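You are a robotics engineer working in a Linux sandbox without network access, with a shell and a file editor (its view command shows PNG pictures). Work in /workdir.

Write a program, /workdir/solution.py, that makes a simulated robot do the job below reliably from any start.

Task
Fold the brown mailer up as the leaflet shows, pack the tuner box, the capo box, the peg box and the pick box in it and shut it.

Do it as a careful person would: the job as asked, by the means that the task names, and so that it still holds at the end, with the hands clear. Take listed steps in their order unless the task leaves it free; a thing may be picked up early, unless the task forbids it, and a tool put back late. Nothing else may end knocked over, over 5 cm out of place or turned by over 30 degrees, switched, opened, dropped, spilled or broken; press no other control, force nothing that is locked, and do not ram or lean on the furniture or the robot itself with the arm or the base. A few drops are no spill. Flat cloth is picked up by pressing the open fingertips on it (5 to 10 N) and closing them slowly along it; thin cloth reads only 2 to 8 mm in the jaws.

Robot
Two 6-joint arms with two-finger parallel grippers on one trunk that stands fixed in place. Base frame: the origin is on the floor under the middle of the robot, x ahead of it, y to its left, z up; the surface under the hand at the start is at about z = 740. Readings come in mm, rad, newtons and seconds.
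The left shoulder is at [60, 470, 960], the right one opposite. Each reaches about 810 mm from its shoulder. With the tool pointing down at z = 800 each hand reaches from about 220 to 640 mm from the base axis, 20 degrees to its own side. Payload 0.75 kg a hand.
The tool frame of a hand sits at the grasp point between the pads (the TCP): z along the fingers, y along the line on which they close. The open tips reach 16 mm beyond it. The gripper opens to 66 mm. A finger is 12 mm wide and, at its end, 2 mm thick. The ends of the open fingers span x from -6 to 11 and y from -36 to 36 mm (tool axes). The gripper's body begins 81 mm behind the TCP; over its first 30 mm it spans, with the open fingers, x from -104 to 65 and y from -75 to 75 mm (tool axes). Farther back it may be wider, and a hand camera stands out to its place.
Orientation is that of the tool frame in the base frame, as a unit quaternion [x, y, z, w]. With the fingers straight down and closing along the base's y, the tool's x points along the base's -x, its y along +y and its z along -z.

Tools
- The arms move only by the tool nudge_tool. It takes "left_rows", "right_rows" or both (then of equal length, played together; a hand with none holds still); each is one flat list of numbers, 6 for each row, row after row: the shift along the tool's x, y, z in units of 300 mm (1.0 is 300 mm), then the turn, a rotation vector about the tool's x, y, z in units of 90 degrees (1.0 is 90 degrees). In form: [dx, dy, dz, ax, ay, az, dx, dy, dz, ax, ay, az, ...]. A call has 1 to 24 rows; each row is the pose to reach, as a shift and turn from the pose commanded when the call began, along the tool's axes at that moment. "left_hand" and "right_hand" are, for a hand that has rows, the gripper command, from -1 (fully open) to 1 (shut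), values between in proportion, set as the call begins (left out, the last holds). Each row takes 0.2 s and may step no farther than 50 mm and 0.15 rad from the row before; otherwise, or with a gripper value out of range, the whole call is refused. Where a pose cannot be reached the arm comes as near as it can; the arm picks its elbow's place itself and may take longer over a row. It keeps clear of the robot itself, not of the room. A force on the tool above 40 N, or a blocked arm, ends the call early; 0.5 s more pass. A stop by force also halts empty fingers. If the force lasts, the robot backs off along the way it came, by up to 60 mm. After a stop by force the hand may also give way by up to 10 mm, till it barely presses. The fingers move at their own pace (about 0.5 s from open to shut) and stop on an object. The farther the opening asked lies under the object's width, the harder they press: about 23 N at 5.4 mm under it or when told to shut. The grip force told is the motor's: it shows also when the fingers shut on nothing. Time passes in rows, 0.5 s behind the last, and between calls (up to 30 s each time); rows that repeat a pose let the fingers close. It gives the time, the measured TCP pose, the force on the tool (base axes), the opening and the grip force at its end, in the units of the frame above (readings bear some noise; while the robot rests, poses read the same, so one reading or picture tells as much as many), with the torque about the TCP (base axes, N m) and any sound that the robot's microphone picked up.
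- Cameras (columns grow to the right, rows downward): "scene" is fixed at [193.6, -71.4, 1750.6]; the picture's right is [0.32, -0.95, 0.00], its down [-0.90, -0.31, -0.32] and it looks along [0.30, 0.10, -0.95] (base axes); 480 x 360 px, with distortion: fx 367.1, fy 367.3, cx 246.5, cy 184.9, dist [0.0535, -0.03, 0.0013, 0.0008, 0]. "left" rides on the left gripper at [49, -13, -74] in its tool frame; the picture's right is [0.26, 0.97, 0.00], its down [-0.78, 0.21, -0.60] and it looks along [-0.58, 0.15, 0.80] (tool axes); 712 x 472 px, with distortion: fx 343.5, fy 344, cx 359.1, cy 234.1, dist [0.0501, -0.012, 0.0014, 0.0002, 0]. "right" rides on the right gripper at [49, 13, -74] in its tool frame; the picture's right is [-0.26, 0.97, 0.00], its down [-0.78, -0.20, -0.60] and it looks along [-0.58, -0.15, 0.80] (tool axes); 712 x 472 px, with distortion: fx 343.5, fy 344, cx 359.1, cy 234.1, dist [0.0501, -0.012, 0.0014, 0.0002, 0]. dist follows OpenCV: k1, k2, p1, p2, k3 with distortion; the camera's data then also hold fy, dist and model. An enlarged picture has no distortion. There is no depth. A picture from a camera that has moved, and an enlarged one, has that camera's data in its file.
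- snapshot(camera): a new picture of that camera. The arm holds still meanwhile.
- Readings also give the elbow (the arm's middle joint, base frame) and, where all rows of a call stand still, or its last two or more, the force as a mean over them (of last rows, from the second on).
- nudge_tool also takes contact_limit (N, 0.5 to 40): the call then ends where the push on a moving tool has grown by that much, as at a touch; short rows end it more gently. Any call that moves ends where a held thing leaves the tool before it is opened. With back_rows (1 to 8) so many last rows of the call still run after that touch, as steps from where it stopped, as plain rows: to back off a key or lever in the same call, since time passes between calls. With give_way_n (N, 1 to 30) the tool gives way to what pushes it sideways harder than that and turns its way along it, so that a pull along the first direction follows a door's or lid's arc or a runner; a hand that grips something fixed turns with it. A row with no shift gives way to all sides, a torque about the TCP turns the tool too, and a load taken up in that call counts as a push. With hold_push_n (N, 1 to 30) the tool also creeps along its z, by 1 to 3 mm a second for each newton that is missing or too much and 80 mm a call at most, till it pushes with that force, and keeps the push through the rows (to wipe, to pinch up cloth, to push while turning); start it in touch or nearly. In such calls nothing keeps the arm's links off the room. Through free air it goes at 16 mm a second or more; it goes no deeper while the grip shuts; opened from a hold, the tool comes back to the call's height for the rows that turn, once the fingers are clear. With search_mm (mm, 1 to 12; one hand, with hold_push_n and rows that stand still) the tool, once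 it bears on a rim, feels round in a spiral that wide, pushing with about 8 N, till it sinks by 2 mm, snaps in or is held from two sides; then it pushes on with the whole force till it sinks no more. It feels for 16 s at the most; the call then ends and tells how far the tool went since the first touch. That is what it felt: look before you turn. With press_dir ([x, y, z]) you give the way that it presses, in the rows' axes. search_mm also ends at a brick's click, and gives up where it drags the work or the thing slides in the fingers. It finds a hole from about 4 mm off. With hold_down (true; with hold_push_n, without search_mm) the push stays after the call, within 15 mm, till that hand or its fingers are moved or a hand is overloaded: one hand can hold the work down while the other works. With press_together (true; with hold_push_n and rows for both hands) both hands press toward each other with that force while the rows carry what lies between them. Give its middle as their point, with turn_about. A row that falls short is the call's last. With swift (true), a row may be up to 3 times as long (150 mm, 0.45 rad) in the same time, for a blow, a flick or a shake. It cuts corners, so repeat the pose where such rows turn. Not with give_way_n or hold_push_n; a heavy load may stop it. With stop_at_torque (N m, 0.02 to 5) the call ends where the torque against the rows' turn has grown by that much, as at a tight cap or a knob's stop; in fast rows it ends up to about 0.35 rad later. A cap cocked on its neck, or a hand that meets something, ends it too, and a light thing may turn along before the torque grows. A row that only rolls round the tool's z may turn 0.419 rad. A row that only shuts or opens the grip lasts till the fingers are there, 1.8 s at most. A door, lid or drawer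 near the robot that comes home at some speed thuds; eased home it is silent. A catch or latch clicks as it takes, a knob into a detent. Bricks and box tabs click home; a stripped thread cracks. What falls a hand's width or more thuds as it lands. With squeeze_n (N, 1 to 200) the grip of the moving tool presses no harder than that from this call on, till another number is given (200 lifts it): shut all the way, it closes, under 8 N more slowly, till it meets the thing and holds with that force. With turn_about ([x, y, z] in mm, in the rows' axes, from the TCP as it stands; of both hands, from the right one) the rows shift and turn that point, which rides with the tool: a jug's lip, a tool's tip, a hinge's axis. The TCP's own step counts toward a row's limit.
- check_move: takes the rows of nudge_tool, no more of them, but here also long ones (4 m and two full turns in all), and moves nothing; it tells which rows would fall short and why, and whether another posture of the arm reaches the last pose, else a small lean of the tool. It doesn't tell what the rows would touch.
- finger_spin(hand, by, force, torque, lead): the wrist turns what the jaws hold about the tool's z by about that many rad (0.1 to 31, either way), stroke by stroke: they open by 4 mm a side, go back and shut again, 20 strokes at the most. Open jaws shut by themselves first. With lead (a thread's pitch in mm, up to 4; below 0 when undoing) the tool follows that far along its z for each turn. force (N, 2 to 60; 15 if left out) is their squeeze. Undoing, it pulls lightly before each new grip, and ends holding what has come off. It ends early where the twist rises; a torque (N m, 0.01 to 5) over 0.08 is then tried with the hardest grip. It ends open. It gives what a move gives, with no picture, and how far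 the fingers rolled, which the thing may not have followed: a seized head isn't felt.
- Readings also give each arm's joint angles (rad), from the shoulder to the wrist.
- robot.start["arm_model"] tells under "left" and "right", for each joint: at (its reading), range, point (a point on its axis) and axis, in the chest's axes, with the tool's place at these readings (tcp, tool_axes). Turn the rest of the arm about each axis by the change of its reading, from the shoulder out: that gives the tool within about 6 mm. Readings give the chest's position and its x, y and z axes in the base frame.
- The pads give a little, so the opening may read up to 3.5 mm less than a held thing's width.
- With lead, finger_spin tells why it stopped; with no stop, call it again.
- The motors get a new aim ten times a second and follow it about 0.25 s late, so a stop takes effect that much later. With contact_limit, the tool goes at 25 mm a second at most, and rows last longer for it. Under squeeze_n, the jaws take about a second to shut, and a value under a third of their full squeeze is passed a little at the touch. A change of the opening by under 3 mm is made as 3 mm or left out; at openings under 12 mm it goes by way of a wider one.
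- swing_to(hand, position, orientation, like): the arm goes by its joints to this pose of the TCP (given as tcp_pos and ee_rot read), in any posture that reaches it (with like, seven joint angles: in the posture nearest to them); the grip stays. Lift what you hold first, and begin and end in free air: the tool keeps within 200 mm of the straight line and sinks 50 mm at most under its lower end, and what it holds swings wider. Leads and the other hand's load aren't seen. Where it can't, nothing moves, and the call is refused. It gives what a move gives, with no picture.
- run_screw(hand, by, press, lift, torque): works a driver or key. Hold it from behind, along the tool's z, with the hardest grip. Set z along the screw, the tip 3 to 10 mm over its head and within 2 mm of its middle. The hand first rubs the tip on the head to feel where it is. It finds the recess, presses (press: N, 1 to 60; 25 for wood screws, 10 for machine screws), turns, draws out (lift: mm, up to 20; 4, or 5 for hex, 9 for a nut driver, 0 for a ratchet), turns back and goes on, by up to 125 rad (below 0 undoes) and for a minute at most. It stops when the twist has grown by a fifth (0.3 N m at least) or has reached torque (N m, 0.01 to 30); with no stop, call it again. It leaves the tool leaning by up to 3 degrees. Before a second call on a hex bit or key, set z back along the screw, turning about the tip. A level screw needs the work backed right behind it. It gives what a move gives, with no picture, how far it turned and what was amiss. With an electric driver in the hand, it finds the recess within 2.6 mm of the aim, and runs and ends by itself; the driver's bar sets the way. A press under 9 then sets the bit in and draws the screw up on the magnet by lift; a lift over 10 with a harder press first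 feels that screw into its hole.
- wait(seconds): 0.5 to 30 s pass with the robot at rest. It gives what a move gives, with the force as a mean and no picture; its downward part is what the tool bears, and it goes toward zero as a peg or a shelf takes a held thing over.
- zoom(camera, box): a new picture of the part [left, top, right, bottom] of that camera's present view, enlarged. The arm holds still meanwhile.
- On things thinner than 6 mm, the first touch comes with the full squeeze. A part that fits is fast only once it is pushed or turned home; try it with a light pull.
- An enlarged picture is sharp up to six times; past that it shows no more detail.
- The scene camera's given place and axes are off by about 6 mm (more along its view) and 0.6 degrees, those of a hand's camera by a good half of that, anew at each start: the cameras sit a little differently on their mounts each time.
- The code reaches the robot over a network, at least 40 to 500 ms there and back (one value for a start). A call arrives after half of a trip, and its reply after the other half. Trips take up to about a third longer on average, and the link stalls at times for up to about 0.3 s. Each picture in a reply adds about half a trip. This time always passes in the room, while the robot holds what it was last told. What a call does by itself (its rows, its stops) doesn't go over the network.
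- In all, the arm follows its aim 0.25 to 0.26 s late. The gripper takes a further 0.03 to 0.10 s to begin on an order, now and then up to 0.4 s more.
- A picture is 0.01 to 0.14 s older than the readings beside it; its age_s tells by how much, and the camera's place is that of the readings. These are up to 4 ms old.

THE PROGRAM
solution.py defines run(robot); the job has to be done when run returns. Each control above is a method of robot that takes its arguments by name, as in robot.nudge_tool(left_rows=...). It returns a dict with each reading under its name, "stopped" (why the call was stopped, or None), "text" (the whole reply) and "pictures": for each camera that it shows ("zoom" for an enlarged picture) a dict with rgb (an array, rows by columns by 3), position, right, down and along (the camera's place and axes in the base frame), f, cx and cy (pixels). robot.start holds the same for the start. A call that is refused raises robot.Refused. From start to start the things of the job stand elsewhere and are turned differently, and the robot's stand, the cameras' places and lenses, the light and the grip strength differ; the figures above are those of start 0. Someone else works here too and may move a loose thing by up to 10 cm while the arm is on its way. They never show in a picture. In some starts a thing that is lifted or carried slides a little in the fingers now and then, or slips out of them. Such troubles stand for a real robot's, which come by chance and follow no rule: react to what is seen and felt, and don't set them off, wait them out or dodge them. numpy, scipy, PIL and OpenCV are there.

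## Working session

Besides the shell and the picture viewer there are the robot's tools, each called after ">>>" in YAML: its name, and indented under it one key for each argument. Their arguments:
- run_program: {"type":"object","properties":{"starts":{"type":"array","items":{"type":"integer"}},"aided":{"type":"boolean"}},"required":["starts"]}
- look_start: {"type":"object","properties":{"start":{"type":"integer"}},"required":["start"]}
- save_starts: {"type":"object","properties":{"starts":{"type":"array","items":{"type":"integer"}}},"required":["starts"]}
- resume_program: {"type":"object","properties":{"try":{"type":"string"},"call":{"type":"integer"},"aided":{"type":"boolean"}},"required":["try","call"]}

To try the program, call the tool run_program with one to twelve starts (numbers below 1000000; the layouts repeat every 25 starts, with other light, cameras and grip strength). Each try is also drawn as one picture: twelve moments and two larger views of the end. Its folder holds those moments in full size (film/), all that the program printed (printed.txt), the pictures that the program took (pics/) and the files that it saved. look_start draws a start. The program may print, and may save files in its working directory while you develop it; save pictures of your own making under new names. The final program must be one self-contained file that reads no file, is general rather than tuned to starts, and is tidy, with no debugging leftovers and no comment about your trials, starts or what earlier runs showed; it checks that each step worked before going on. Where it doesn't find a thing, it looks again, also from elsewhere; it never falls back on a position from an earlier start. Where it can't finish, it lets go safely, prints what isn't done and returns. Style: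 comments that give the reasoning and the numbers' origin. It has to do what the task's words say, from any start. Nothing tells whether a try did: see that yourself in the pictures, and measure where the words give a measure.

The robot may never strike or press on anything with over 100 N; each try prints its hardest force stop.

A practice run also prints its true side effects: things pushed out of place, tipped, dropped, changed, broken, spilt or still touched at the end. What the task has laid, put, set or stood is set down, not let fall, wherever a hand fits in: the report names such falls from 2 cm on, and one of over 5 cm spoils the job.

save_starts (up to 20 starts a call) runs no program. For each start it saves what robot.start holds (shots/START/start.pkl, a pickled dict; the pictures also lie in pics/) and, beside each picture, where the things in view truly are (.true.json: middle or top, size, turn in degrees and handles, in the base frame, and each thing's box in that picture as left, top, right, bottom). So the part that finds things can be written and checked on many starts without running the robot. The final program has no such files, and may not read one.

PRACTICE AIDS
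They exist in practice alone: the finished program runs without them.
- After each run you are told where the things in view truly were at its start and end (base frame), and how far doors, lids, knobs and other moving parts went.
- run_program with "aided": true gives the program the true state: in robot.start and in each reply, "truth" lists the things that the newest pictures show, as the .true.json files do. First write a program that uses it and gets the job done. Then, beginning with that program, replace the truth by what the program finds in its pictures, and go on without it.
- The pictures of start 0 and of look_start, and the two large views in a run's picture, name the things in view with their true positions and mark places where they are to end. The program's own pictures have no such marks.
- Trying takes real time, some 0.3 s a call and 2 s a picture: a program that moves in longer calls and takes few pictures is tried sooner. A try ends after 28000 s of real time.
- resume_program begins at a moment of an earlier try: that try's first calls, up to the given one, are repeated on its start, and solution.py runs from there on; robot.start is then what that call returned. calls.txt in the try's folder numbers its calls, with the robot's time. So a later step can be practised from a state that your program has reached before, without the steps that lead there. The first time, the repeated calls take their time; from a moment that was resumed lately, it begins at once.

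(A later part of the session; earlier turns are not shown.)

```bash
cd /workdir; cat w/src/g_sides.py; cat w/dv.py w/col.py
```

```text
from f_fold import *
# --------------------------------------------------------------------------
# The ears and the rolled side walls.
# --------------------------------------------------------------------------
PIN = np.array([-11.0, 31.0, 0.0])
ALONG = -3.0


def side_folds(outer, rolled, tag='L'):
    inner = np.interp(rolled, (0, 22, 45, 62, 132, 180), (0, 18, 30, 34, 40, 90))
    return {'outer' + tag: outer, 'top' + tag: rolled - inner, 'inner' + tag: inner}


def on_inner_wall(outer, rolled, r, depth=-CARD / 2):
    """A point on the outside of the left inner wall, r from its crease, and the way a finger pushes there."""
    flat, folds = np.array([ALONG, INNER_V + r, depth]), side_folds(outer, rolled)
    at = spot('innerL', flat, **folds)
    return at, spot('innerL', flat + UP, **folds) - at


class Sides(Folder):

    def pin(self, side):
        """Hold the mailer down on its floor, from above and clear of all walls."""
        R = leaning(15, 5, -V)
        way = [self.at(side, PIN + by, R, push=-f * UP)
               for by, f in (([-6, 30, 130], 0), (15 * UP, 0), (CARD * UP, 0), (CARD * UP, 9))]
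        self.swing({side: way}, jaws={side: SHUT})
        self.move({side: way[1:]}, step=14)

    def unpin(self, side):
        now, out = self.arm[side].aim(), self.mailer.axes() @ [-6, 30 * side, 130]
        self.move({side: [moved(now, by) for by in (0, 12 * UP, out)]}, step=20)

    def ear_way(self, side, wall):
        """The way in to an ear, its sweep, and the way out."""
        ear = wall + 'earL'
        if wall == 'front':
            u, jaws, leans = -WALL_U - 13, U, ((0, 42, 22), (70, 47, 5), (150, 47, 2))
        else:
            u, jaws, leans = WALL_U + 14, -V, ((0, 50, -25), (45, 52, 0), (110, 42, 33), (150, 36, 38))
        angles, outs, backs = np.array(leans).T

        def pose(angle, gap=3, push=0):
            flat = np.array([u, EAR_V + 41, -CARD / 2 - gap])
            folds = {wall: self.mailer[wall], ear: angle}
            at = spot(ear, flat, **folds)
            R = leaning(np.interp(angle, angles, outs), np.interp(angle, angles, backs), jaws)
            return self.at(side, at, R, push=push * (spot(ear, flat + UP, **folds) - at))

        back = [pose(a) for a in (130, 110, 90, 72)]
        return ([withdrawn(pose(-22, 12), 70), pose(-22, 12)], [pose(a, push=1.2) for a in np.linspace(0, 146, 9)],
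                back + [withdrawn(back[-1], 70)])

    def fold_ears(self, side):
        ways = {wall: self.ear_way(side, wall) for wall in ('front', 'back')}
        self.swing({side: [pose for way in ways.values() for part in way for pose in part]}, jaws={side: SHUT})
        for wall, (way_in, sweep, way_out) in ways.items():
            self.move({side: way_in}, step=16, turn=0.1)
            self.note(side, 'at ear')
            self.move({side: sweep}, step=8)
            self.note(side, 'ear')
            self.robot.wait(seconds=6)
            self.mailer[wall + 'ear' + TAG[side]] = 84
            self.mailer[wall] = 80
            self.move({side: way_out}, step=14)

    def stand_walls(self, side):
        """Folding the ears has pushed the end walls outward: push them upright again."""
        ways = {}
        for wall, sign, R, v, r, flank in (('back', 1, leaning(45, -25, -V), 108, 108, 3), ('front', -1, leaning(47, -3, U), 76, 47, 8)):
            flat = np.array([sign * (WALL_U + r), v, 0])
            far, near = (self.at(side, spot(wall, flat - gap * UP, **{wall: angle}), R, push=-f * sign * U)
                         for angle, gap, f in ((66, 28 + 3 * sign, 0), (93, flank, 2.25 + 0.75 * sign)))
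            ways[wall] = [withdrawn(far, 105 + 25 * sign), far, near, far, withdrawn(far, 80)]
        self.swing({side: ways['back'] + ways['front']}, jaws={side: SHUT})
        for wall, way in ways.items():
            self.move({side: way[:2]}, step=16, turn=0.1)
            self.note(side, 'behind wall')
            self.mailer[wall] = 90
            self.move({side: way[2:3]}, step=6)
            self.note(side, 'stood')
            self.mailer[wall] = 86
            self.move({side: way[3:]}, step=16)

    def crease_inner_wall(self, side, times=2):
        """Pinch the flat inner wall between its crease and its edge and tilt it, so that it stays ajar."""
        r = EDGE_V - INNER_V

        def pose(tilt, width, push=PRESS, z=0):
            return self.pinch_pose(side, pinned + z * UP, V, tilt, width, push, -1, 9)

        pinned, wide = self.take_edge(side, (ALONG, INNER_V), V, r, -1, 9, 28), r + 6
        for _ in range(times):
            self.grip({side: r - 12}, squeeze_n=8.5)
            self.note(side, 'pinched')
            width = self.arm[side].width
            self.move({side: [pose(t, width, PRESS - 3 * V) for t in (8, 18, 28)]}, turn=0.05)
            self.note(side, 'up')
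            if self.arm[side].width < r - 9:
                raise Trouble('the inner wall slipped from the fingers')
            self.move({side: [pose(t, wide) for t in (12, LEVEL)]}, jaws={side: wide})
            self.note(side, 'level')
        off = [pose(LEVEL, wide + 4, NO_PUSH, z) for z in (0, 50)]
        self.move({side: off + [moved(off[1], self.mailer.axes() @ [0, 50 * side, 60])]}, step=20, jaws={side: OPEN})
        self.mailer.update(side_folds(0, 10, TAG[side]))

    def raise_side(self, side):
        """Get a finger under the inner wall, grip its edge and raise the whole side by it."""
        width, lean = 26, 47
        lower, R = finger(width + 2, 1), leaning(lean, 0, V)
        plant = [self.at(side, (ALONG, EDGE_V + v, z), R, lower, -f * UP) for v, z, f in ((20, 60, 0), (7, 9, 0), (7, 1.5, 0), (7, 1.5, 2))]

        def held(outer, rolled, push=NO_PUSH, short=0):
            return self.at(side, on_inner_wall(outer, rolled, 45 + short, 0)[0], leaning(min(90 - outer - rolled, lean), 0, V), push=push)

        folds = ((20, 26), (38, 26), (55, 26), (66, 26))
        self.swing({side: plant + [held(*f) for f in folds]}, jaws={side: width})
        self.move({side: plant[1:]})
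        self.note(side, 'planted', lower)
        over, pinned = self.mailer.axes() @ V * side, self.arm[-side].aim()
        self.move({-side: [moved(pinned, by * over, pinned.push + f * over) for by, f in ((0, 5), (16, 5), (15, 0))]}, step=4)
        self.note(-side, 'dragged')
        self.mailer['x'] += 16 * over[0]
        self.mailer['y'] += 16 * over[1]
        self.mailer.update(side_folds(6, 18, TAG[side]))
        self.move({side: [moved(plant[-1], 3 * UP, 2 * UP - over), self.at(side, on_inner_wall(6, 18, 43)[0], R, lower, UP - V)]}, step=6)
        self.note(side, 'under', lower)
        self.mailer.update(side_folds(8, 28, TAG[side]))
        self.grip({side: SHUT}, squeeze_n=200)
        self.note(side, 'gripped')
        if self.arm[side].width < 1:
            raise Trouble('the fingers did not get under the inner wall')
        for f in folds:
            self.mailer.update(side_folds(*f, TAG[side]))
            self.move({side: [held(*f, 2 * on_inner_wall(*f, 45)[1])]}, step=8)
            self.note(side, 'raised')
        self.robot.wait(seconds=3)
        self.mailer.update(side_folds(35, 15, TAG[side]))
        self.move({side: [held(50, 20), held(38, 16)]})
        self.grip({side: 30})
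        self.move({side: [held(38, 16, short=50)]}, step=15)
        self.note(side, 'let go')

    def roll_side(self, side):
        def stage(outer, rolled, r, lean, gap, push=2.5):
            """The inner fingertip on the inner wall, the outer one `gap` off the outer wall."""
            at, normal = on_inner_wall(outer, rolled, r)
            width = min((OUTER_V + CARD / 2 + gap - at[1]) / cos(lean) - 2, 58)
            return self.at(side, at, leaning(lean, 9, -V), finger(width + 2, 1), push * normal), width

        sweep = [(outer, rolled, r, min(8 + outer / 5, 25), 99)
                 for outer, rolled, r in ((40, 22, 42), (57, 26, 41), (74, 28, 40), (87, 32, 39), (90, 46, 40), (90, 62, 41.5), (90, 80, 43))]
        behind = self.at(side, (ALONG, 210, 45), leaning(13, 9, -V), finger(60, 1))
        self.swing({side: [withdrawn(behind, 70), behind] + [stage(*s)[0] for s in sweep] + [self.at(side, (ALONG, 90, 12), leaning(-4, 9, -V))]}, jaws={side: 58})
        self.move({side: [behind]}, step=14)
        self.note(side, 'behind', finger(60, 1))
        for s in sweep:
            self.mailer.update(side_folds(*s[:2], TAG[side]))
            self.move({side: [stage(*s)[0]]}, step=8)
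            self.note(side, 'roll', finger(60, 1))
        for s in ((90, 96, 44.5, 25, 1), (90, 113, 46, 21, 0), (90, 132, 47, 16, 0), None, (90, 150, 46, 7, 0)):
            if s is None:
                self.unpin(-side)
                self.park(-side)
                continue
            pose, width = stage(*s)
            self.mailer.update(side_folds(*s[:2], TAG[side]))
            self.move({side: [pose]}, step=5, jaws={side: width}, squeeze_n=200)
            self.note(side, 'pinch', finger(width + 2, 1))
            if self.arm[side].pose()[0][2] > pose.p[2] + 8:
                raise Trouble('jam')
        self.seat_tabs(side)

    def seat_tabs(self, side):
        """Squeeze the double wall low down, so that its tabs ride over the floor, then press them into their slots."""
        def pose(width, z, lean=0, press=0):
            return self.at(side, (ALONG, OUTER_V - width / 2, z), leaning(lean, 9, -V), push=-press * UP)

        self.heard = []
        for width in (36, 25, 17):
            self.move({side: [pose(width, 9, 3)]}, step=4, jaws={side: width})
            self.note(side, 'low')
        self.mailer.update(side_folds(90, 180, TAG[side]))
        for squeeze in (200, 12, 200, 12, 9):
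            self.move({side: [pose(8.5, 10, 4)]}, step=4, jaws={side: SHUT}, squeeze_n=200)
            self.grip({side: SHUT})
            self.note(side, 'shut')
            self.move({side: [pose(8.5, 9, 4, 20), pose(8.5, 9, -4, 23), pose(8.5, 9, -4, 23)]}, turn=0.03, squeeze_n=squeeze)
            self.note(side, 'pressed')
            self.move({side: [pose(8.5, 10, 0)]})
            self.grip({side: 20})
            self.note(side, 'opened')
            if self.heard.count('click') >= 2:
                break
        else:
            raise Trouble('the tabs did not click home')
        self.move({side: [pose(8.5, 85)]}, step=14)
        self.note(side, 'off')
"""development harness"""
import sys,os,pickle,time
sys.path.insert(0,'/workdir/w/src')
import glob,importlib
_last=sorted(os.path.basename(f)[:-3] for f in glob.glob('/workdir/w/src/?_*.py'))[-1]
globals().update({k:v for k,v in vars(importlib.import_module(_last)).items() if not k.startswith('__')})
np.set_printoptions(precision=1,suppress=True,linewidth=200)
SH={'front wall':'front','back wall':'back','lid':'lid','tuck flap':'flap','lid flap':'flap'}
for s,t in (('left','L'),('right','R')):
    SH.update({s+' outer wall':'outer'+t,s+' wall top':'top'+t,s+' inner wall':'inner'+t,s+' front ear':'frontear'+t,s+' back ear':'backear'+t,s+' lid wing':'wing'+t})
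def angles(T): return {SH.get(t['name'][13:],t['name'][13:]):t['now'] for t in T or [] if 'now' in t}
def true_pose(T):
    m=[t for t in T or [] if t['name']=='brown mailer']
    if not m: return None
    m=m[0]; yaw=(m['yaw']+180)%180-90
    return dict(x=m['centre'][0],y=m['centre'][1],yaw=yaw,z=m['centre'][2],tilt=m['tilt'])
ONLY=[]
def short(k): return k.replace('backear','bE').replace('frontear','fE').replace('inner','in').replace('outer','out')
def tell(T):
    p=true_pose(T)
    return ' '.join(f'{short(k)}={v:.0f}' for k,v in sorted(angles(T).items()) if abs(v)>0.9 and (not set(ONLY)-{'cmd'} or k in ONLY))+(f" @{p['x']:.0f},{p['y']:.0f},{p['yaw']:.0f}"+(f" z{p['z']:.0f} tilt{p['tilt']}" if p['tilt'] or p['z']>742 else '') if p else '')
class Spy:
    """wraps the robot: counts calls, keeps the last truth"""
    def __init__(s,r,n=0): s.r=r; s.start=r.start; s.Refused=r.Refused; s.n=n; s.truth=r.start.get('truth'); s.t=r.start.get('t',0); s.known={}; s.log=[]
    def __getattr__(s,k):
        if k.startswith('__'): raise AttributeError(k)
        f=getattr(s.r,k)
        def call(**kw):
            r=f(**kw); s.n+=1; s.t=r.get('t',s.t)
            if r.get('truth'): s.truth=r['truth']; s.known.update(angles(s.truth))
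            if r.get('stopped'): print('  !! call',s.n,'STOP',r['stopped'])
            odd=[l for l in r["text"].split("\n") if not l.startswith(("stops so far","stopped in",'t:','left_','right_','chest','scene','zoom','left:','right:','left joints','right joints'))]
            if odd and k not in('snapshot','zoom'): print('  !! call',s.n,' | '.join(odd)[:200])
            return r
        return call
def show(g,side,m,tag='',tip=(2.5,0,16.)):
    a=g.arm[side]; p,R=a.pose(); P,S,_=a.aim(); tip=np.array(tip)*[1,side,1]; A=m.axes()
    print(f"{g.robot.n:3d} {tag} {a.name[0]} tip",m.local(p+R@tip),'lag',A.T@(P+S@tip-p-R@tip),'F',np.round(A.T@a.force),'w',a.width,'sq',getattr(a,'squeeze',0),tell(g.robot.truth))
def full(g,tag=''): g.overview(); print(f'{g.robot.n:3d} {tag} TRUE',tell(g.robot.truth))
def mark(g,name,**extra):
    """remember the program state so that a later try can resume here"""
    r=g.robot; g.robot=None
    pickle.dump((g,r.n,r.known,extra),open(f'mark_{name}.pkl','wb')); g.robot=r; print(f'== mark {name} call {r.n}')
def resumed(robot,run,name):
    g,n,known,extra=pickle.load(open(f'/workdir/runs/{run}/mark_{name}.pkl','rb')); g.robot=Spy(robot,n); g.robot.known=known
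    for a in g.arm.values(): a.__dict__.setdefault('push',NO_PUSH)
    return g,extra
def drawn(sight,m,scale=1,wire=False):
    im=cv2.resize(sight.camera['rgb'],None,fx=scale,fy=scale,interpolation=cv2.INTER_CUBIC)[:,:,::-1].copy()
    b=Border(m,sight.camera); px,f,v=b.match(sight,3); good=f&(np.linalg.norm(px-b.pixels,axis=1)<1.5)
    for p,g_,v_ in zip(b.pixels,good,v):
        if abs(p).max()<5000: cv2.circle(im,tuple(int(x) for x in ((p+.5)*scale-.5)*8),8,(0,255,0) if g_ else (0,0,255) if v_ else (255,128,0),-1,cv2.LINE_AA,3)
    return im
def sheet(ims,cols,name='/workdir/w/a.png'):
    H=max(i.shape[0] for i in ims);W=max(i.shape[1] for i in ims); o=[]
    for i in ims: z=np.zeros((H,W,3),np.uint8); z[:i.shape[0],:i.shape[1]]=i; o.append(z)
    while len(o)%cols: o.append(np.zeros((H,W,3),np.uint8))
    cv2.imwrite(name,np.vstack([np.hstack(o[r:r+cols]) for r in range(0,len(o),cols)]))
def arr(c): return dict(c,**{k:np.array(c[k],float) for k in('position','right','down','along')})
def st(m): return ' '.join(f'{k}={v:.1f}' if k in POSE else f'{k}={v:.0f}' for k,v in m.items() if k in POSE or abs(v)>1)
def seen(g,tag='',**spread):
    s=g.track(**spread); print(f'{g.robot.n:3d} {tag} SEEN',st(g.mailer),'agree %d %.2f'%agreement([s],g.mailer),'| TRUE',tell(g.robot.truth)); return s
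def keep(g,name,s=None,m=None):
    s=s or g.mailer_view(); pickle.dump((s.camera,m or g.mailer,g.robot.truth),open(f'pic_{name}.pkl','wb')); return s
def verbose(): Folder.note=lambda g,side,tag='',tip=TIP: show(g,side,g.mailer,tag,tip)
verbose()

SHOTS=[]
def tipshot(g,side,tip=TIP,half=60,cam=None,tag=''):
    a=g.arm[side]; p,R=a.pose(); c=g.arm[cam or side]
    camera=c.camera(g.robot.r.start['pictures'].get(c.name) or g.hand_view(c.side).camera)
    x,y=project(camera,p+R@(tip*[1,side,1]))
    im=g.robot.zoom(camera=c.name,box=[int(x-half),int(y-half*.66),int(x+half),int(y+half*.66)])['pictures']['zoom']['rgb']
    im=cv2.resize((255*(im/255.)**.7).astype(np.uint8)[:,:,::-1],(480,318),interpolation=cv2.INTER_AREA)
    cv2.putText(im,f'{g.robot.n} {tag}',(3,14),0,0.5,(0,0,255),1); SHOTS.append(im); sheet(SHOTS,3)

def watch(g,side,eye,target,roll=0):
    """put a hand's camera at eye (mailer axes), looking at target"""
    a=g.arm[side]; E=g.mailer.point(eye); T=g.mailer.point(target); al=unit(T-E); r=unit(np.cross(al,UP)); view=np.column_stack([r,np.cross(al,r),al])@rot_z(roll)
    R=view@a.mount[1].T; return Pose(E-R@a.mount[0],R)
def peek(g,side,at,half=60,tag=''):
    c=g.arm[side]; S=g.robot.r.start['pictures']
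    if c.name not in S: S[c.name]=g.hand_view(side).camera
    x,y=project(c.camera(S[c.name]),g.mailer.point(at))
    im=g.robot.zoom(camera=c.name,box=[int(x-half),int(y-half*.66),int(x+half),int(y+half*.66)])['pictures']['zoom']['rgb']
    im=cv2.resize((255*(im/255.)**.7).astype(np.uint8)[:,:,::-1],(480,318),interpolation=cv2.INTER_AREA)
    cv2.putText(im,f'{g.robot.n} {tag}',(3,14),0,0.5,(0,0,255),1); SHOTS.append(im); sheet(SHOTS,3)
TOP=[c for c in list(globals().values()) if isinstance(c,type) and issubclass(c,Folder)][-1]
_resumed=resumed
def resumed(robot,run,name):
    g,e=_resumed(robot,run,name); g.__class__=TOP; g.__dict__.setdefault('heard',[]); g.__dict__.setdefault('parking',dict(PARKED)); return g,e

LOG=[]
def logging():
    send=Arms.send; take=Arms.take
    def t(self,reply): self._reply=reply; return take(self,reply)
    def f(self,paths,**o):
        r=send(self,paths,**o); R=self.__dict__.pop('_reply')
        if not r[1]:
            for s in paths:
                a=self.arm[s]; LOG.append((s,a.command,a.q,a.wanted,a.push,a.force,1000*np.array(R[a.name+'_ft_torque'])))
            pickle.dump(LOG,open('log.pkl','wb'))
        return r
    Arms.send=f; Arms.take=t
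_mark=mark
def mark(g,name,**e): g.__dict__.pop('_reply',None); _mark(g,name,**e)
def rejoin(robot,run,name,n,**state):
    """program state of a mark, arms as they now are"""
    g,_=resumed(robot,run,name); g.robot.n=n; g.mailer.update(state)
    for a in g.arm.values(): a.read(robot.start); a.wanted=a.q; a.push=NO_PUSH; a.command=a.q+lead(a.side,a.q)
    for a in g.arm.values(): g.synchronise(a)
    return g
def boxes(g):
    g.overview(); p=true_pose(g.robot.truth); m=Mailer(p) if p else g.mailer
    print('   boxes',' | '.join(f"{t['name'][:3]} {np.array(t['centre'])} uvz{m.local(np.array(t['centre']))} yaw{(t['yaw']+180)%180-90:.0f} tilt{t['tilt']}" for t in g.robot.truth or [] if t['name'].endswith(' box')),tell(g.robot.truth))

_track=Folder.track
def _t(g,**k):
    s=_track(g,**k); print(f'{g.robot.n:3d} TRACK',st(g.mailer),'agree %d %.2f'%agreement([s],g.mailer),'| TRUE',tell(g.robot.truth))
    pickle.dump((s.camera,g.mailer,g.robot.truth),open(f'pic_{g.robot.n:03d}.pkl','wb')); return s
Folder.track=_t
def drive(robot,run=None,after=None,until=None,**state):
    """run the job's steps, from the mark left by step `after` of an earlier try"""
    import traceback
    g=resumed(robot,run,after)[0] if run else TOP(Spy(robot)); log=[]
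    if state: g.mailer.update(state)
    try:
        for name in STEPS[STEPS.index(after)+1 if after else 0:]:
            t=g.robot.t; getattr(g,name)(); mark(g,name); log.append(f'{name}@{g.robot.n}')
            print('##',name,'%.0fs'%(g.robot.t-t),tell(g.robot.truth))
            if name==until: break
    except Exception as e:
        traceback.print_exc(file=sys.stdout); log.append(f'FAILED {name}: {e}')
    print('\n'*3+' '*1500); print(' '.join(log)); print(' '.join(f'{short(k)}={v:.0f}' for k,v in sorted(g.robot.known.items())))
    return g
"""dev only: clearances between hands, card, table and deck"""
from dv import *
from scipy.spatial import ConvexHull
import itertools
def box(x,y,z): return np.array(list(itertools.product(x,y,z)),float)
def hand_parts(w,side=1):
    P={}
    for s,n in ((1,'f+'),(-1,'f-')):
        pts=[]
        for back,yi,yo,x0,x1 in ((0,0,2.5,-4,9),(55,4.8,28,-22,27),(72,6.3,32,-28,32),(90,8,34,-28,32)):
            pts+=[(x,s*(w/2+y),16-back) for x in (x0,x1) for y in (yi,yo)]
        P[n]=np.array(pts)
    P['bar']=box((-24,24),(-77,77),(-106,-76))
    P['cam']=box((20,66),(-13*side-16,-13*side+16),(-100,-66))
    P['dummy']=np.vstack([box((-104,-55),(-24,24),(-150,-95)),box((-25,),(-24,24),(-160,-120))])
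    P['motor']=box((-32,32),(-38,38),(-225,-106))
    return P
def dense(v,step=5):
    h=ConvexHull(v); out=[]
    for a,b,c in v[h.simplices]:
        n=int(max(np.linalg.norm(a-b),np.linalg.norm(a-c),np.linalg.norm(b-c))/step)+1
        i,j=np.mgrid[:n+1,:n+1].reshape(2,-1); k=i+j<=n
        out.append(a+np.outer(i[k]/n,b-a)+np.outer(j[k]/n,c-a))
    return np.unique(np.round(np.vstack(out),1),axis=0)
_c={}
def parts(w,side):
    key=(round(w),side)
    if key not in _c: _c[key]={n:(v,np.unique(np.round(ConvexHull(v).equations,5),axis=0),dense(v,7)) for n,v in hand_parts(key[0],side).items()}
    return _c[key]
def panel_points():
    out={}
    for n,(_,_,_,o) in PANELS.items():
        o=np.array(o,np.float32); lo,hi=o.min(0),o.max(0)
        G=[p for p in np.mgrid[lo[0]:hi[0]:4.,lo[1]:hi[1]:4.].reshape(2,-1).T if cv2.pointPolygonTest(o,tuple(map(float,p)),False)>0]
        for a,b in zip(o,np.roll(o,-1,0)): G+=list(np.linspace(a,b,int(np.linalg.norm(a-b)/2)+2))
        G=np.array(G); out[n]=np.c_[G,np.zeros(len(G))]
    return out
PP=panel_points()
def sdf(eq,pts): return (pts@eq[:,:3].T+eq[:,3]).max(1)
def clear(m,poses,widths,g=None,limit=12,tipfree=0):
    """list of (gap, hand part, thing) under limit"""
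    out=[]; pl=m.placed() if m is not None else {}
    for side,pose in poses.items():
        p,R=pose[:2]; t=TAG[side]
        for n,(v,eq,d) in parts(widths[side],side).items():
            W=d@R.T+p; far=d[:,2]<16-tipfree
            for pn,(Rp,tp) in pl.items():
                loc=(PP[pn]@Rp.T+tp-p)@R
                if tipfree and n[0]=='f': loc=loc[loc[:,2]<16-tipfree]
                if len(loc): out.append((sdf(eq,loc).min()-1.5,t+n,pn))
            out.append((W[far,2].min()-TABLE,t+n,'table'))
            out.append((np.maximum(W[:,0]-176,W[:,2]-834).min(),t+n,'deck'))
            if side==LEFT and RIGHT in poses:
                p2,R2=poses[RIGHT][:2]
                for n2,(v2,eq2,d2) in parts(widths[RIGHT],RIGHT).items(): out.append((sdf(eq2,(W-p2)@R2).min(),t+n,'R'+n2))
        if g is not None:
            q=g.arm[side].joints_for(pose)
            if q is None: out.append((-99,t,'REACH'))
            elif abs(q[4])<0.3: out.append((0,t,'wrist-singular'))
            elif q[2]<0.45: out.append((0,t,'stretched'))
    return sorted(o for o in out if o[0]<limit)
def fmt(c,n=7): return ' '.join(f'{a}/{b}:{d:.0f}' for d,a,b in c[:n])
def faces(m,poses,widths):
    F=[]
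    for pn,(R,t) in m.placed().items():
        o=np.array(PANELS[pn][3]); F.append((np.c_[o,np.zeros(len(o))]@R.T+t,(90,140,190)))
    for side,pose in poses.items():
        p,R=pose[:2]
        for n,(v,eq,d) in parts(widths[side],side).items():
            W=v@R.T+p
            for s in ConvexHull(v).simplices: F.append((W[s],(200,120,90) if side==LEFT else (110,190,110)))
    F.append((np.array([[176,-300,834],[176,300,834],[120,300,834],[120,-300,834.]]),(120,120,120)))
    return F
def render(m,poses,widths,az=-60,el=30,scale=.9,size=(420,340),tag=''):
    d=-np.array([cos(el)*cos(az),cos(el)*sin(az),sin(el)]); r=unit(np.cross(d,UP)); dn=np.cross(d,r); c=m.point([20,0,70])
    W,H=size; im=np.full((H,W,3),235,np.uint8); zb=np.full((H,W),1e9); yy,xx=np.mgrid[:H,:W]
    for P,col in faces(m,poses,widths):
        q=np.c_[(P-c)@r*scale+W/2,(P-c)@dn*scale+H/2,(P-c)@d]
        n=np.sum(np.cross(q,np.roll(q,-1,0)),0)
        if abs(n[2])<1e-3: continue
        k=np.zeros((H,W),np.uint8); cv2.fillPoly(k,[np.round(q[:,:2]*8).astype(np.int32)],1,8,3)
        e=np.zeros((H,W),np.uint8)
        if len(P)>3: cv2.polylines(e,[np.round(q[:,:2]*8).astype(np.int32)],True,1,1,8,3)
        z=np.clip(q[0,2]-(n[0]*(xx-q[0,0])+n[1]*(yy-q[0,1]))/n[2],q[:,2].min(),q[:,2].max()); k=((k|e)>0)&(z<zb)
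        N=unit(np.sum(np.cross(P,np.roll(P,-1,0)),0)); sh=.55+.45*abs(N@unit([.3,.5,.8]))
        im[k]=np.array(col)*sh; im[k&(e>0)]=30; zb[k]=z[k]
    cv2.putText(im,tag,(3,14),0,.5,(0,0,255),1); return im
def wire(im,camera,pose,w,side,scale=1):
    p,R=pose[:2]
    for n,(v,eq,d) in parts(w,side).items():
        px=(project(camera,v@R.T+p)*scale).astype(np.int32); cv2.polylines(im,[cv2.convexHull(px)],True,(0,255,0),1)
    return im

class DryRobot:
    n=0; truth=None; known={}
def dry(g,limit=8,ignore=(),tipfree=14):
    """make g move without a robot, printing clearances"""
    g.robot=DryRobot(); g.ignore=set(ignore); g.frames=[]
    def play(self,paths,jaws=None,**o):
        for s,w in (jaws or {}).items(): self.arm[s].width=w or getattr(self,'shut_width',0)
        n=max(map(len,paths.values())); worst={}; q4=9
        for k in sorted(set(range(0,n,2))|{n-1}):
            for s,p in paths.items(): self.arm[s].q=self.arm[s].wanted=p[min(k,len(p)-1)][0]; self.arm[s].push=p[-1][1]
            for d,a,b in clear(self.mailer,{s:self.arm[s].pose() for s in HAND},{s:self.arm[s].width for s in HAND},None,limit,tipfree):
                if b not in self.ignore and d<worst.get((a,b),(99,))[0]: worst[a,b]=(d,k)
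        jump=max(np.abs(np.diff([q for q,_ in p],axis=0)).max() if len(p)>1 else 0 for p in paths.values())
        q4=min(abs(q[4]) for p in paths.values() for q,_ in p); q2=min(q[2] for p in paths.values() for q,_ in p)
        w=sorted((d,k,a,b) for (a,b),(d,k) in worst.items())
        import inspect; f=[f for f in inspect.stack() if f.function not in('play','move','swing','grip','tilt','park','tj')][0]
        print(f'{f.function}:{f.lineno} n={n}',' '.join(f'{a}/{b}:{d:.0f}@{k}' for d,k,a,b in w[:6]),('JUMP%.2f'%jump if jump>.25 else ''),('q4=%.2f'%q4 if q4<.3 else ''),('q2=%.2f'%q2 if q2<.55 else ''))
    Arms.play=play
    for a in g.arm.values(): a.in_step=True
    Folder.note=lambda g,side,tag='',tip=TIP: g.frames.append((tag,Mailer(g.mailer),{s:g.arm[s].pose() for s in HAND},{s:g.arm[s].width for s in HAND}))
    return g
def load(run,name):
    g=pickle.load(open(f'/workdir/runs/{run}/mark_{name}.pkl','rb'))[0]
    g.__class__=TOP; g.__dict__.setdefault('parking',dict(PARKED)); Folder.track=lambda g,**k:None; Folder.overview=lambda g:None; DryRobot.wait=lambda s,**k:None
    return g
def film(g,cols=3,pick=None,**k): sheet([render(m,p,w,tag=t,**k) for t,m,p,w in g.frames if not pick or t in pick],cols)

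def margins(g,steps):
    """least distance to a joint limit, least |q4|, over these steps, without a robot"""
    g.robot=DryRobot(); rec={}
    def play(self,paths,jaws=None,**o):
        for s,w in (jaws or {}).items(): self.arm[s].width=w or 2.0
        import inspect; f=[f.function for f in inspect.stack()[:5]]
        for s,p in paths.items():
            Q=np.array([q for q,_ in p]); self.arm[s].q=self.arm[s].wanted=Q[-1]; self.arm[s].push=p[-1][1]
            if 'swing' in f: continue
            d=np.minimum(Q-LOW,HIGH-Q).min(0); d[2]=min(d[2],Q[:,2].min()-.25); r=rec.setdefault(TAG[s],[9,0,9])
            if d.min()<r[0]: r[:2]=round(float(d.min()),2),int(d.argmin())
            r[2]=round(float(min(r[2],np.abs(Q[:,4]).min())),2)
    Arms.play=play; Folder.note=lambda *a,**k:None; Eyes.free_line=Arms.free_line; out=[]
    for a in g.arm.values(): a.in_step=True
    for s in steps:
        rec={}
        try: getattr(g,s)(); out.append(f'{s}:'+' '.join(f'{k}{v[0]:.2f}(q{v[1]})w{v[2]:.2f}' for k,v in rec.items()))
        except Trouble as e: out.append(f'{s}: FAIL {e}')
    return ' | '.join(out)
```

```bash
cd /workdir; cat w/src/d_see.py w/src/e_look.py
```

```text
from c_model import *
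# --------------------------------------------------------------------------
# Seeing the mailer. Its faces are brown; the table is grey and its cut edges
# are nearly black, so red minus blue drops to nothing along its outline.
# --------------------------------------------------------------------------


def project(camera, points):
    d = np.asarray(points, float) - camera['position']
    z = np.maximum(d @ camera['along'], 1.0)
    x, y = d @ camera['right'] / z, d @ camera['down'] / z
    if camera.get('dist') is not None:
        k1, k2, p1, p2, k3 = camera['dist']
        r2 = np.minimum(x * x + y * y, 3.0)
        g = 1 + k1 * r2 + k2 * r2 ** 2 + k3 * r2 ** 3
        x, y = (x * g + 2 * p1 * x * y + p2 * (r2 + 2 * x * x),
                y * g + p1 * (r2 + 2 * y * y) + 2 * p2 * x * y)
    return np.stack([camera['f'] * x + camera['cx'], camera.get('fy', camera['f']) * y + camera['cy']], -1)


def view_axes(camera):
    return np.column_stack([camera['right'], camera['down'], camera['along']])


def shifted(camera, by):
    """The camera moved by by[:3] (mm) and turned by by[3:] (rad)."""
    view = rot(by[3:]) @ view_axes(camera)
    return dict(camera, position=camera['position'] + by[:3], right=view[:, 0], down=view[:, 1], along=view[:, 2])


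def sample(image, pixels, outside=0.0):
    return map_coordinates(image, [pixels[..., 1], pixels[..., 0]], order=1, cval=outside)


def table_colour(rgb):
    """The table is the commonest of the bright things that are least brown."""
    f = cv2.GaussianBlur(rgb.astype(np.float32), (0, 0), 1.5)
    grey, warmth = f.mean(2), np.log((f[..., 0] + 4) / (f[..., 2] + 4))
    bright = grey > 0.6 * np.percentile(grey, 90)
    return np.median(f[bright & (warmth < np.percentile(warmth[bright], 10) + 0.1)], 0)


class Sight:
    """A picture with its true camera, its colours taken relative to the table's."""

    def __init__(self, camera, white=None):
        self.camera = camera
        white = table_colour(camera['rgb']) if white is None else white
        self.colour = cv2.GaussianBlur(camera['rgb'].astype(np.float32), (0, 0), 0.7) / white.astype(np.float32)
        self.brown = self.colour[..., 0] - self.colour[..., 2]
        # The arms are the only broad dark grey things; what they hide counts neither way.
        dark = (self.colour.mean(2) < 0.42) & (self.brown < 0.05)
        arms = cv2.morphologyEx(dark.astype(np.uint8), cv2.MORPH_OPEN, np.ones((9, 9), np.uint8))
        self.brown[cv2.dilate(arms, np.ones((7, 7), np.uint8)) > 0] = np.nan


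def make_marks(spacing=4.0):
    """Points along all panel borders: panel number, flat place, outward normal."""
    marks, fences = [], []
    for number, (_, _, _, outline) in enumerate(PANELS.values()):
        outline = np.array(outline, np.float32)
        if cv2.contourArea(outline, True) < 0:
            outline = outline[::-1]
        for a, b in zip(outline, np.roll(outline, -1, 0)):
            length = np.linalg.norm(b - a)
            t, n = (b - a) / length, int((length - 3) / spacing)
            marks += [(number, *(a + t * (1.5 + (k + 0.5) / n * (length - 3))), 0, t[1], -t[0], 0) for k in range(n)]
        hull = cv2.convexHull(outline)[:, 0].astype(float)
        sides = np.roll(hull, -1, 0) - hull
        normals = sides[:, ::-1] * [1, -1] / np.linalg.norm(sides, axis=1)[:, None]
        fences.append((normals, (normals * hull).sum(1)))
    marks = np.array(marks, float)
    return marks[:, 0].astype(int), marks[:, 1:4], marks[:, 4:7], fences


MARK_PANEL, MARK_AT, MARK_OUT, FENCES = make_marks()


def panel_poses(mailer):
    placed = mailer.placed().values()
    return np.array([R for R, _ in placed]), np.array([t for _, t in placed])


def first_hit(poses, eye, targets):
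    """For rays from the eye: how far along (1 is the target) a card face is met, and whose."""
    nearest, whose = np.full(len(targets), np.inf), np.full(len(targets), -1)
    for number, (R, t, (normals, limits)) in enumerate(zip(*poses, FENCES)):
        start, ray = (eye - t) @ R, (targets - eye) @ R
        far = (np.sign(start[2]) * CARD / 2 - start[2]) / (ray[:, 2] + 1e-12)
        hit = (far > 0) & (far < nearest) & ((start[:2] + far[:, None] * ray[:, :2]) @ normals.T < limits).all(1)
        nearest[hit], whose[hit] = far[hit], number
    return nearest, whose


class Border:
    """The marks at which a camera sees a brown face end, for one state of the mailer."""

    def __init__(self, mailer, camera):
        poses = panel_poses(mailer)
        R, t = poses[0][MARK_PANEL], poses[1][MARK_PANEL]
        eye, normal = camera['position'], R[:, :, 2]
        flat = MARK_AT + np.outer(np.sign(((eye - t) * normal).sum(1)), UP) * CARD / 2
        at, out = np.einsum('nij,nj->ni', R, flat) + t, np.einsum('nij,nj->ni', R, MARK_OUT)
        distance = np.linalg.norm(at - eye, axis=1)
        ray, pixel = (at - eye) / distance[:, None], distance / camera['f']
        across = np.cross(np.cross(normal, out), ray)
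        across /= np.linalg.norm(across, axis=1)[:, None]
        across *= np.sign((across * out).sum(1))[:, None]
        step = across * pixel[:, None]
        seen = (first_hit(poses, eye, at - 0.5 * step)[1] == MARK_PANEL) & (first_hit(poses, eye, at - 3 * step)[1] >= 0)
        # Just outside there has to be no other face, or else the panel's own dark cut edge.
        band = -CARD * np.sign(flat[:, 2]) * (normal * across).sum(1) / pixel
        beyond = np.minimum(first_hit(poses, eye, at + step)[0], first_hit(poses, eye, at + 3 * step)[0])
        keep = seen & (np.isinf(beyond) | (band > 1.8) & ((beyond - 1) * distance > 6))
        self.panel, self.flat, self.at = MARK_PANEL[keep], flat[keep], at[keep]
        self.pixels = project(camera, self.at)
        self.normals = project(camera, self.at + step[keep]) - self.pixels
        along = project(camera, self.at + np.cross(normal, out)[keep]) - self.pixels
        along /= np.linalg.norm(along, axis=1)[:, None]
        self.normals -= along * (self.normals * along).sum(1)[:, None]
        self.normals /= np.linalg.norm(self.normals, axis=1)[:, None]

    def points(self, mailer):
        R, t = panel_poses(mailer)
        return np.einsum('nij,nj->ni', R[self.panel], self.flat) + t[self.panel]

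    def match(self, sight, reach):
        """Search `reach` pixels either way. Returns the pixels found, which were, and which were in view."""
        steps = np.arange(-reach - 2, reach + 2.01, 0.5)
        brown = sample(sight.brown, self.pixels[:, None] + steps[None, :, None] * self.normals[:, None], np.nan)
        inner, outer = brown[:, :-8], np.minimum(brown[:, 8:], brown[:, 6:-2])
        drop = np.nan_to_num(brown[:, 2:-6] - brown[:, 6:-2])
        score = drop * ((outer < 0.55 * inner) & (inner > 0.05)) * (1 - 0.3 * (steps[4:-4] / reach) ** 2)
        rows, best = np.arange(len(score)), score.argmax(1)
        k = np.clip(best, 1, score.shape[1] - 2)
        a, b, c = drop[rows, k - 1], drop[rows, k], drop[rows, k + 1]
        offset = steps[4 + k] + 0.5 * np.clip((a - c) / (2 * (a - 2 * b + c) - 1e-9), -1, 1)
        found = (k == best) & (score[rows, k] > 0.025)
        return self.pixels + offset[:, None] * self.normals, found, np.isfinite(brown[:, len(steps) // 2])


def robust_step(misses, x, spread, scale):
    """One Gauss-Newton step on pixel misses, with a prior of the given spread round 0."""
    e = misses(x)
    J = np.column_stack([(misses(x + d) - e) / d.sum() for d in np.diag(spread * 0.01)])
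    weights = 1 / (1 + (e / scale) ** 2)
    H = J.T @ (J * weights[:, None]) + np.diag(spread ** -2.0)
    return x - np.linalg.solve(H, J.T @ (weights * e) + x / spread ** 2), H


def locate_camera(sight, mailer):
    """Where a camera stood, from its view of the flat blank: (camera, information matrix) or None."""
    told = sight.camera
    # An arm's pose is off by up to 6 degrees: first try picture shifts and rolls that large.
    mask = cv2.GaussianBlur(np.nan_to_num(np.clip(sight.brown / 0.2, 0, 1) * 2 - 1), (0, 0), 3)
    shifts = np.mgrid[-60:61:6, -60:61:6].reshape(2, -1).T
    best, x = -np.inf, np.zeros(6)
    for roll in np.radians(np.arange(-8, 9, 2)):
        border = Border(mailer, shifted(told, np.r_[0, 0, 0, roll * told['along']]))
        at = border.pixels + shifts[:, None]
        score = (sample(mask, at - 5 * border.normals) - sample(mask, at + 5 * border.normals)).sum(1)
        if score.max() > best:
            best, (du, dv) = score.max(), 0.85 * shifts[score.argmax()] / told['f']
            x[3:] = roll * told['along'] + dv * told['right'] - du * told['down']
    for reach in (20, 12, 8, 5, 4, 3):
        border = Border(mailer, shifted(told, x))
        pixels, found, in_view = border.match(sight, reach)
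        if found.sum() < 60:
            return None

        def misses(by):
            return ((project(shifted(told, by), border.at) - pixels) * border.normals).sum(1)[found]

        for _ in range(3):
            x, H = robust_step(misses, x, np.array([15, 15, 15, 0.1, 0.1, 0.1]), max(0.7, reach / 6))
    if (np.abs(misses(x)) < 1).sum() < 0.7 * in_view.sum():
        return None
    return shifted(told, x), H


def refine(sights, mailer, spread, reaches=(8, 5, 3, 3)):
    """Fit the named parts of the state; `spread` tells how far each may be off."""
    names, x = list(spread), np.zeros(len(spread))

    def state(by):
        return mailer.but(**{name: mailer[name] + d for name, d in zip(names, by)})

    for reach in reaches:
        borders = [Border(state(x), sight.camera) for sight in sights]
        matches = [border.match(sight, reach) for border, sight in zip(borders, sights)]

        def misses(by):
            return np.concatenate([((project(s.camera, b.points(state(by))) - m[0]) * b.normals).sum(1)[m[1]]
                                   for s, b, m in zip(sights, borders, matches)])

        for _ in range(2):
            x, _ = robust_step(misses, x, np.array(list(spread.values()), float), max(0.7, reach / 5))
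    return state(x)


def agreement(sights, mailer, names=PANELS):
    """How many border marks of these panels are in view, and the share of them that is seen in place."""
    numbers = [list(PANELS).index(name) for name in names]
    hits = total = 0
    for sight in sights:
        border = Border(mailer, sight.camera)
        pixels, found, in_view = border.match(sight, 3)
        mine = np.isin(border.panel, numbers) & in_view
        hits += (mine & found & (np.linalg.norm(pixels - border.pixels, axis=1) < 1.5)).sum()
        total += mine.sum()
    return total, hits / max(total, 1)


from d_see import *
# --------------------------------------------------------------------------
# Looking and calibrating.
# --------------------------------------------------------------------------
POSE = ('x', 'y', 'yaw')

# Views of the flat blank for calibration, as for the left hand: lean of the
# fingers toward the robot and toward the other side (as slopes), roll (rad),
# the camera's distance, and how far left of the middle it looks. They differ
# in every joint and span the postures in which the hands then work.
CALIBRATION_VIEWS = ((0, 0.35, 0, 330, 60), (-0.1, 0.5, 1.5, 280, 30), (0, 1.2, 1.5, 260, 90),
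                     (0, 1.4, 0, 260, 90), (0.3, 1.0, 0.4, 260, 20), (-0.5, 0.9, -1.3, 260, 60),
                     (0.3, 0.3, -1.2, 280, 110), (-0.6, 0.1, 2.4, 260, 110))


def find_blank(sight):
    """The flat blank anywhere within reach, by matching its shape on a map of the table."""
    cell, reach = 4.0, 75                       # mm; cells from the middle to the farthest corner
    xs, ys = np.arange(-100, 900, cell), np.arange(-600, 600, cell)
    ground = np.stack([*np.meshgrid(xs, ys, indexing='ij'), np.full((len(xs), len(ys)), TABLE)], -1)
    brown = sample(sight.brown, project(sight.camera, ground), np.nan)
    brown = np.nan_to_num(np.clip(brown / 0.2, 0, 1) * 2 - 1).astype(np.float32)
    best = -np.inf, None
    for yaw in range(-180, 180, 4):
        shape = np.zeros((2 * reach + 1,) * 2, np.uint8)
        for _, _, _, outline in PANELS.values():
            corners = np.array(outline) @ rot_z(np.radians(yaw))[:2, :2].T / cell + reach
            cv2.fillPoly(shape, [np.round(corners[:, ::-1]).astype(np.int32)], 1)
        # Only a band each side of the outline counts, so the wooden floor gains nothing.
        brush = np.ones((7, 7), np.uint8)
        pattern = 2.0 * shape - cv2.erode(shape, brush) - cv2.dilate(shape, brush)
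        score = cv2.matchTemplate(brown, pattern.astype(np.float32), cv2.TM_CCORR)
        i, j = np.unravel_index(score.argmax(), score.shape)
        if score[i, j] > best[0]:
            best = score[i, j], Mailer(x=xs[i + reach], y=ys[j + reach], yaw=float(yaw))
    return refine([sight], best[1], dict(x=10, y=10, yaw=5))


# Corners of the open hand in the tool's axes: fingers, cross bar, and the two cameras.
HAND_POINTS = np.array([(x, y * s, z) for s in (1, -1) for xs, y, z in (
    ((-4, 9), 36, 16), ((-13, 18), 48, -12), ((-22, 27), 61, -39), ((-24, 24), 77, -76),
    ((66,), 29, -66), ((-104,), 24, -95), ((-104,), 24, -150)) for x in xs], float)
DECK_X, DECK_Z = 175.0, 833.0          # the edge of the robot's own deck


def card_points(mailer):
    """Points all over the panels: every third border mark, and the same drawn halfway in."""
    R, t = panel_poses(mailer)
    middles = np.array([[*np.mean(panel[3], axis=0), 0] for panel in PANELS.values()])
    number, border = np.tile(MARK_PANEL[::3], 2), MARK_AT[::3]
    flat = np.vstack([border, (border + middles[MARK_PANEL[::3]]) / 2])
    return np.einsum('nij,nj->ni', R[number], flat) + t[number]


def hand_gap(pose, width, points):
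    """About how far a hand, opened this wide, is from these points, the table and the deck."""
    x, y, z = ((points - pose[0]) @ pose[1]).T
    y, behind = np.abs(y), 16 - z
    parts = ([np.abs(x - 2.5) - 6.5 - 0.33 * behind, y - width / 2 - 2.5 - 0.46 * np.minimum(behind, 66), -behind, behind - 90],
             [np.abs(x) - 32, y - 77, 90 - behind, behind - 240], [np.abs(x + 19) - 85, y - 29, 82 - behind, behind - 170])
    corners = pose[0] + HAND_POINTS @ pose[1].T
    return min(min(np.max(part, axis=0).min() for part in parts), corners[:, 2].min() - TABLE - 15,
               np.maximum(corners[:, 0] - DECK_X, corners[:, 2] - DECK_Z).min())


class Eyes(Arms):
    """The arms with their cameras and what is known of the mailer."""

    def __init__(self, robot):
        super().__init__(robot)
        self.scene = dict(robot.start['pictures']['scene'])
        self.scene_error = np.zeros(6)
        self.mailer = None

    def free_line(self, arm, goal):
        """Straight in the joints if that clears the mailer; else from above, or by way of the parking place."""
        if self.mailer is None:
            return joint_line(arm.wanted, goal, 120)
        points, start, options = card_points(self.mailer), arm.wanted, []

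        def gap(q):
            return hand_gap(arm.pose(q), max(arm.width, 30), points)

        def raised(q, by):
            return arm.joints_for(moved(arm.pose(q), by * UP), q)

        parked, enough = arm.joints_for(PARKED[arm.side]), min(15, gap(start) - 2, gap(goal) - 2)
        for via in ([], [raised(goal, 60)], [raised(start, 60)], [raised(start, 60), raised(goal, 60)],
                    [parked], [parked, raised(goal, 60)], [raised(start, 60), parked, raised(goal, 60)]):
            if all(q is not None for q in via):
                stops = [start, *via, goal]
                line = np.vstack([joint_line(a, b, 120 // (len(via) + 1)) for a, b in zip(stops, stops[1:])])
                options.append((min(map(gap, line[::2])), line))
                if options[-1][0] >= enough:
                    break
        return max(options, key=lambda option: option[0])[1]

    def overview(self):
        return Sight(shifted(self.robot.snapshot(camera='scene')['pictures']['scene'], self.scene_error))

    def close_view(self, points):
        """An enlarged scene picture that just holds these points."""
        pixels = project(shifted(self.scene, self.scene_error), points)
        size = np.array(self.scene['rgb'].shape[1::-1], float)
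        middle = (pixels.max(0) + pixels.min(0)) / 2
        half = size / 2 * np.clip(((np.ptp(pixels, axis=0) + 12) / size).max(), 1 / 6, 1)
        middle = np.clip(middle, half, size - half)
        box = [int(round(v)) for v in (*(middle - half), *(middle + half))]
        return Sight(shifted(self.robot.zoom(camera='scene', box=box)['pictures']['zoom'], self.scene_error))

    def mailer_view(self, mailer=None, names=PANELS):
        placed = (mailer or self.mailer).placed()
        return self.close_view([placed[n][0] @ [*p, 0] + placed[n][1] for n in names for p in PANELS[n][3]])

    def hand_view(self, side):
        arm = self.arm[side]
        return Sight(arm.camera(self.robot.snapshot(camera=arm.name)['pictures'][arm.name]))

    def look_for_blank(self):
        """Find the flat blank with the scene camera. Returns the close view too."""
        for _ in range(3):
            rough = find_blank(self.overview())
            sight = self.mailer_view(rough)
            located = locate_camera(sight, rough)
            if located:
                return refine([sight], rough, dict(x=10, y=10, yaw=5)), sight
            self.park()
        raise Trouble('the flat mailer was not found')

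    def calibration_views(self, side, blank):
        arm, views = self.arm[side], []
        for back, across, roll, distance, v in CALIBRATION_VIEWS:
            R = frame([-back, -side * across, -1], [0, 1, 0]) @ rot_z(side * roll)
            eye = blank.point([20, 0, 0]) + [0, side * v, 0] - distance * R @ unit([-0.35, 0, 0.93])
            eye[0] = max(eye[0], 270)           # off the robot's deck
            p = eye - R @ arm.mount[0]
            p[2] = max(p[2], TABLE + 100)
            while (q := arm.joints_for((p, R))) is None or q[2] < 0.6:
                p += [-3, 10 * side, 0]         # back toward the shoulder till the elbow is bent
                if abs(p[1]) > 400:
                    break
            else:
                self.swing({side: [(p, R)]})
                sight = self.hand_view(side)
                located = locate_camera(sight, blank)
                if located:
                    # Edge noise of half a pixel, plus what the arm model can't explain.
                    spread = np.linalg.inv(located[1]) / 4 + np.diag([0.3] * 3 + [0.001] * 3) ** 2
                    views.append((arm, arm.q.copy(), located[0], np.linalg.cholesky(np.linalg.inv(spread)).T))
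        self.park(side)
        return views

    def calibrate(self):
        """Use the flat blank as a target to find the errors of both arms and all cameras."""
        n = len(ERROR_SPREAD)
        spread = np.r_[ERROR_SPREAD, ERROR_SPREAD, 12, 12, 0.02]
        for _ in range(4):
            blank, sight = self.look_for_blank()
            views = {side: self.calibration_views(side, blank) for side in HAND}
            after, _ = self.look_for_blank()
            if max(abs(after[k] - blank[k]) for k in POSE) > 1 or min(map(len, views.values())) < 5:
                continue                        # it was moved meanwhile, or badly seen
            middle = blank.point([0, 0, 0])

            def corrected(camera, x):
                """A camera located against the blank, when the blank truly lies x[-3:] farther."""
                lever = camera['position'] - middle
                return shifted(camera, np.r_[rot_z(x[-1]) @ lever - lever + [x[-3], x[-2], 0], 0, 0, x[-1]])

            def misses(x):
                out = [x / spread]
                for arm, q, located, weight in views[LEFT] + views[RIGHT]:
                    model = arm.camera({}, q, x[:n] if arm.side == LEFT else x[n:2 * n])
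                    seen = corrected(located, x)
                    out.append(weight @ np.r_[model['position'] - seen['position'],
                                              rotvec(view_axes(model) @ view_axes(seen).T)])
                return np.concatenate(out)

            fit = least_squares(misses, 0 * spread, x_scale=spread, loss='soft_l1', f_scale=3, max_nfev=12)
            if np.median(np.abs(fit.fun[len(spread):])) > 2:
                continue
            x = fit.x
            self.arm[LEFT].errors, self.arm[RIGHT].errors = x[:n], x[n:2 * n]
            seen, told = corrected(locate_camera(sight, blank)[0], x), sight.camera
            self.scene_error = np.r_[seen['position'] - told['position'], rotvec(view_axes(seen) @ view_axes(told).T)]
            self.mailer = blank.but(x=blank['x'] + x[-3], y=blank['y'] + x[-2], yaw=blank['yaw'] + np.degrees(x[-1]))
            return
        raise Trouble('the arms could not be calibrated on the flat mailer')
```

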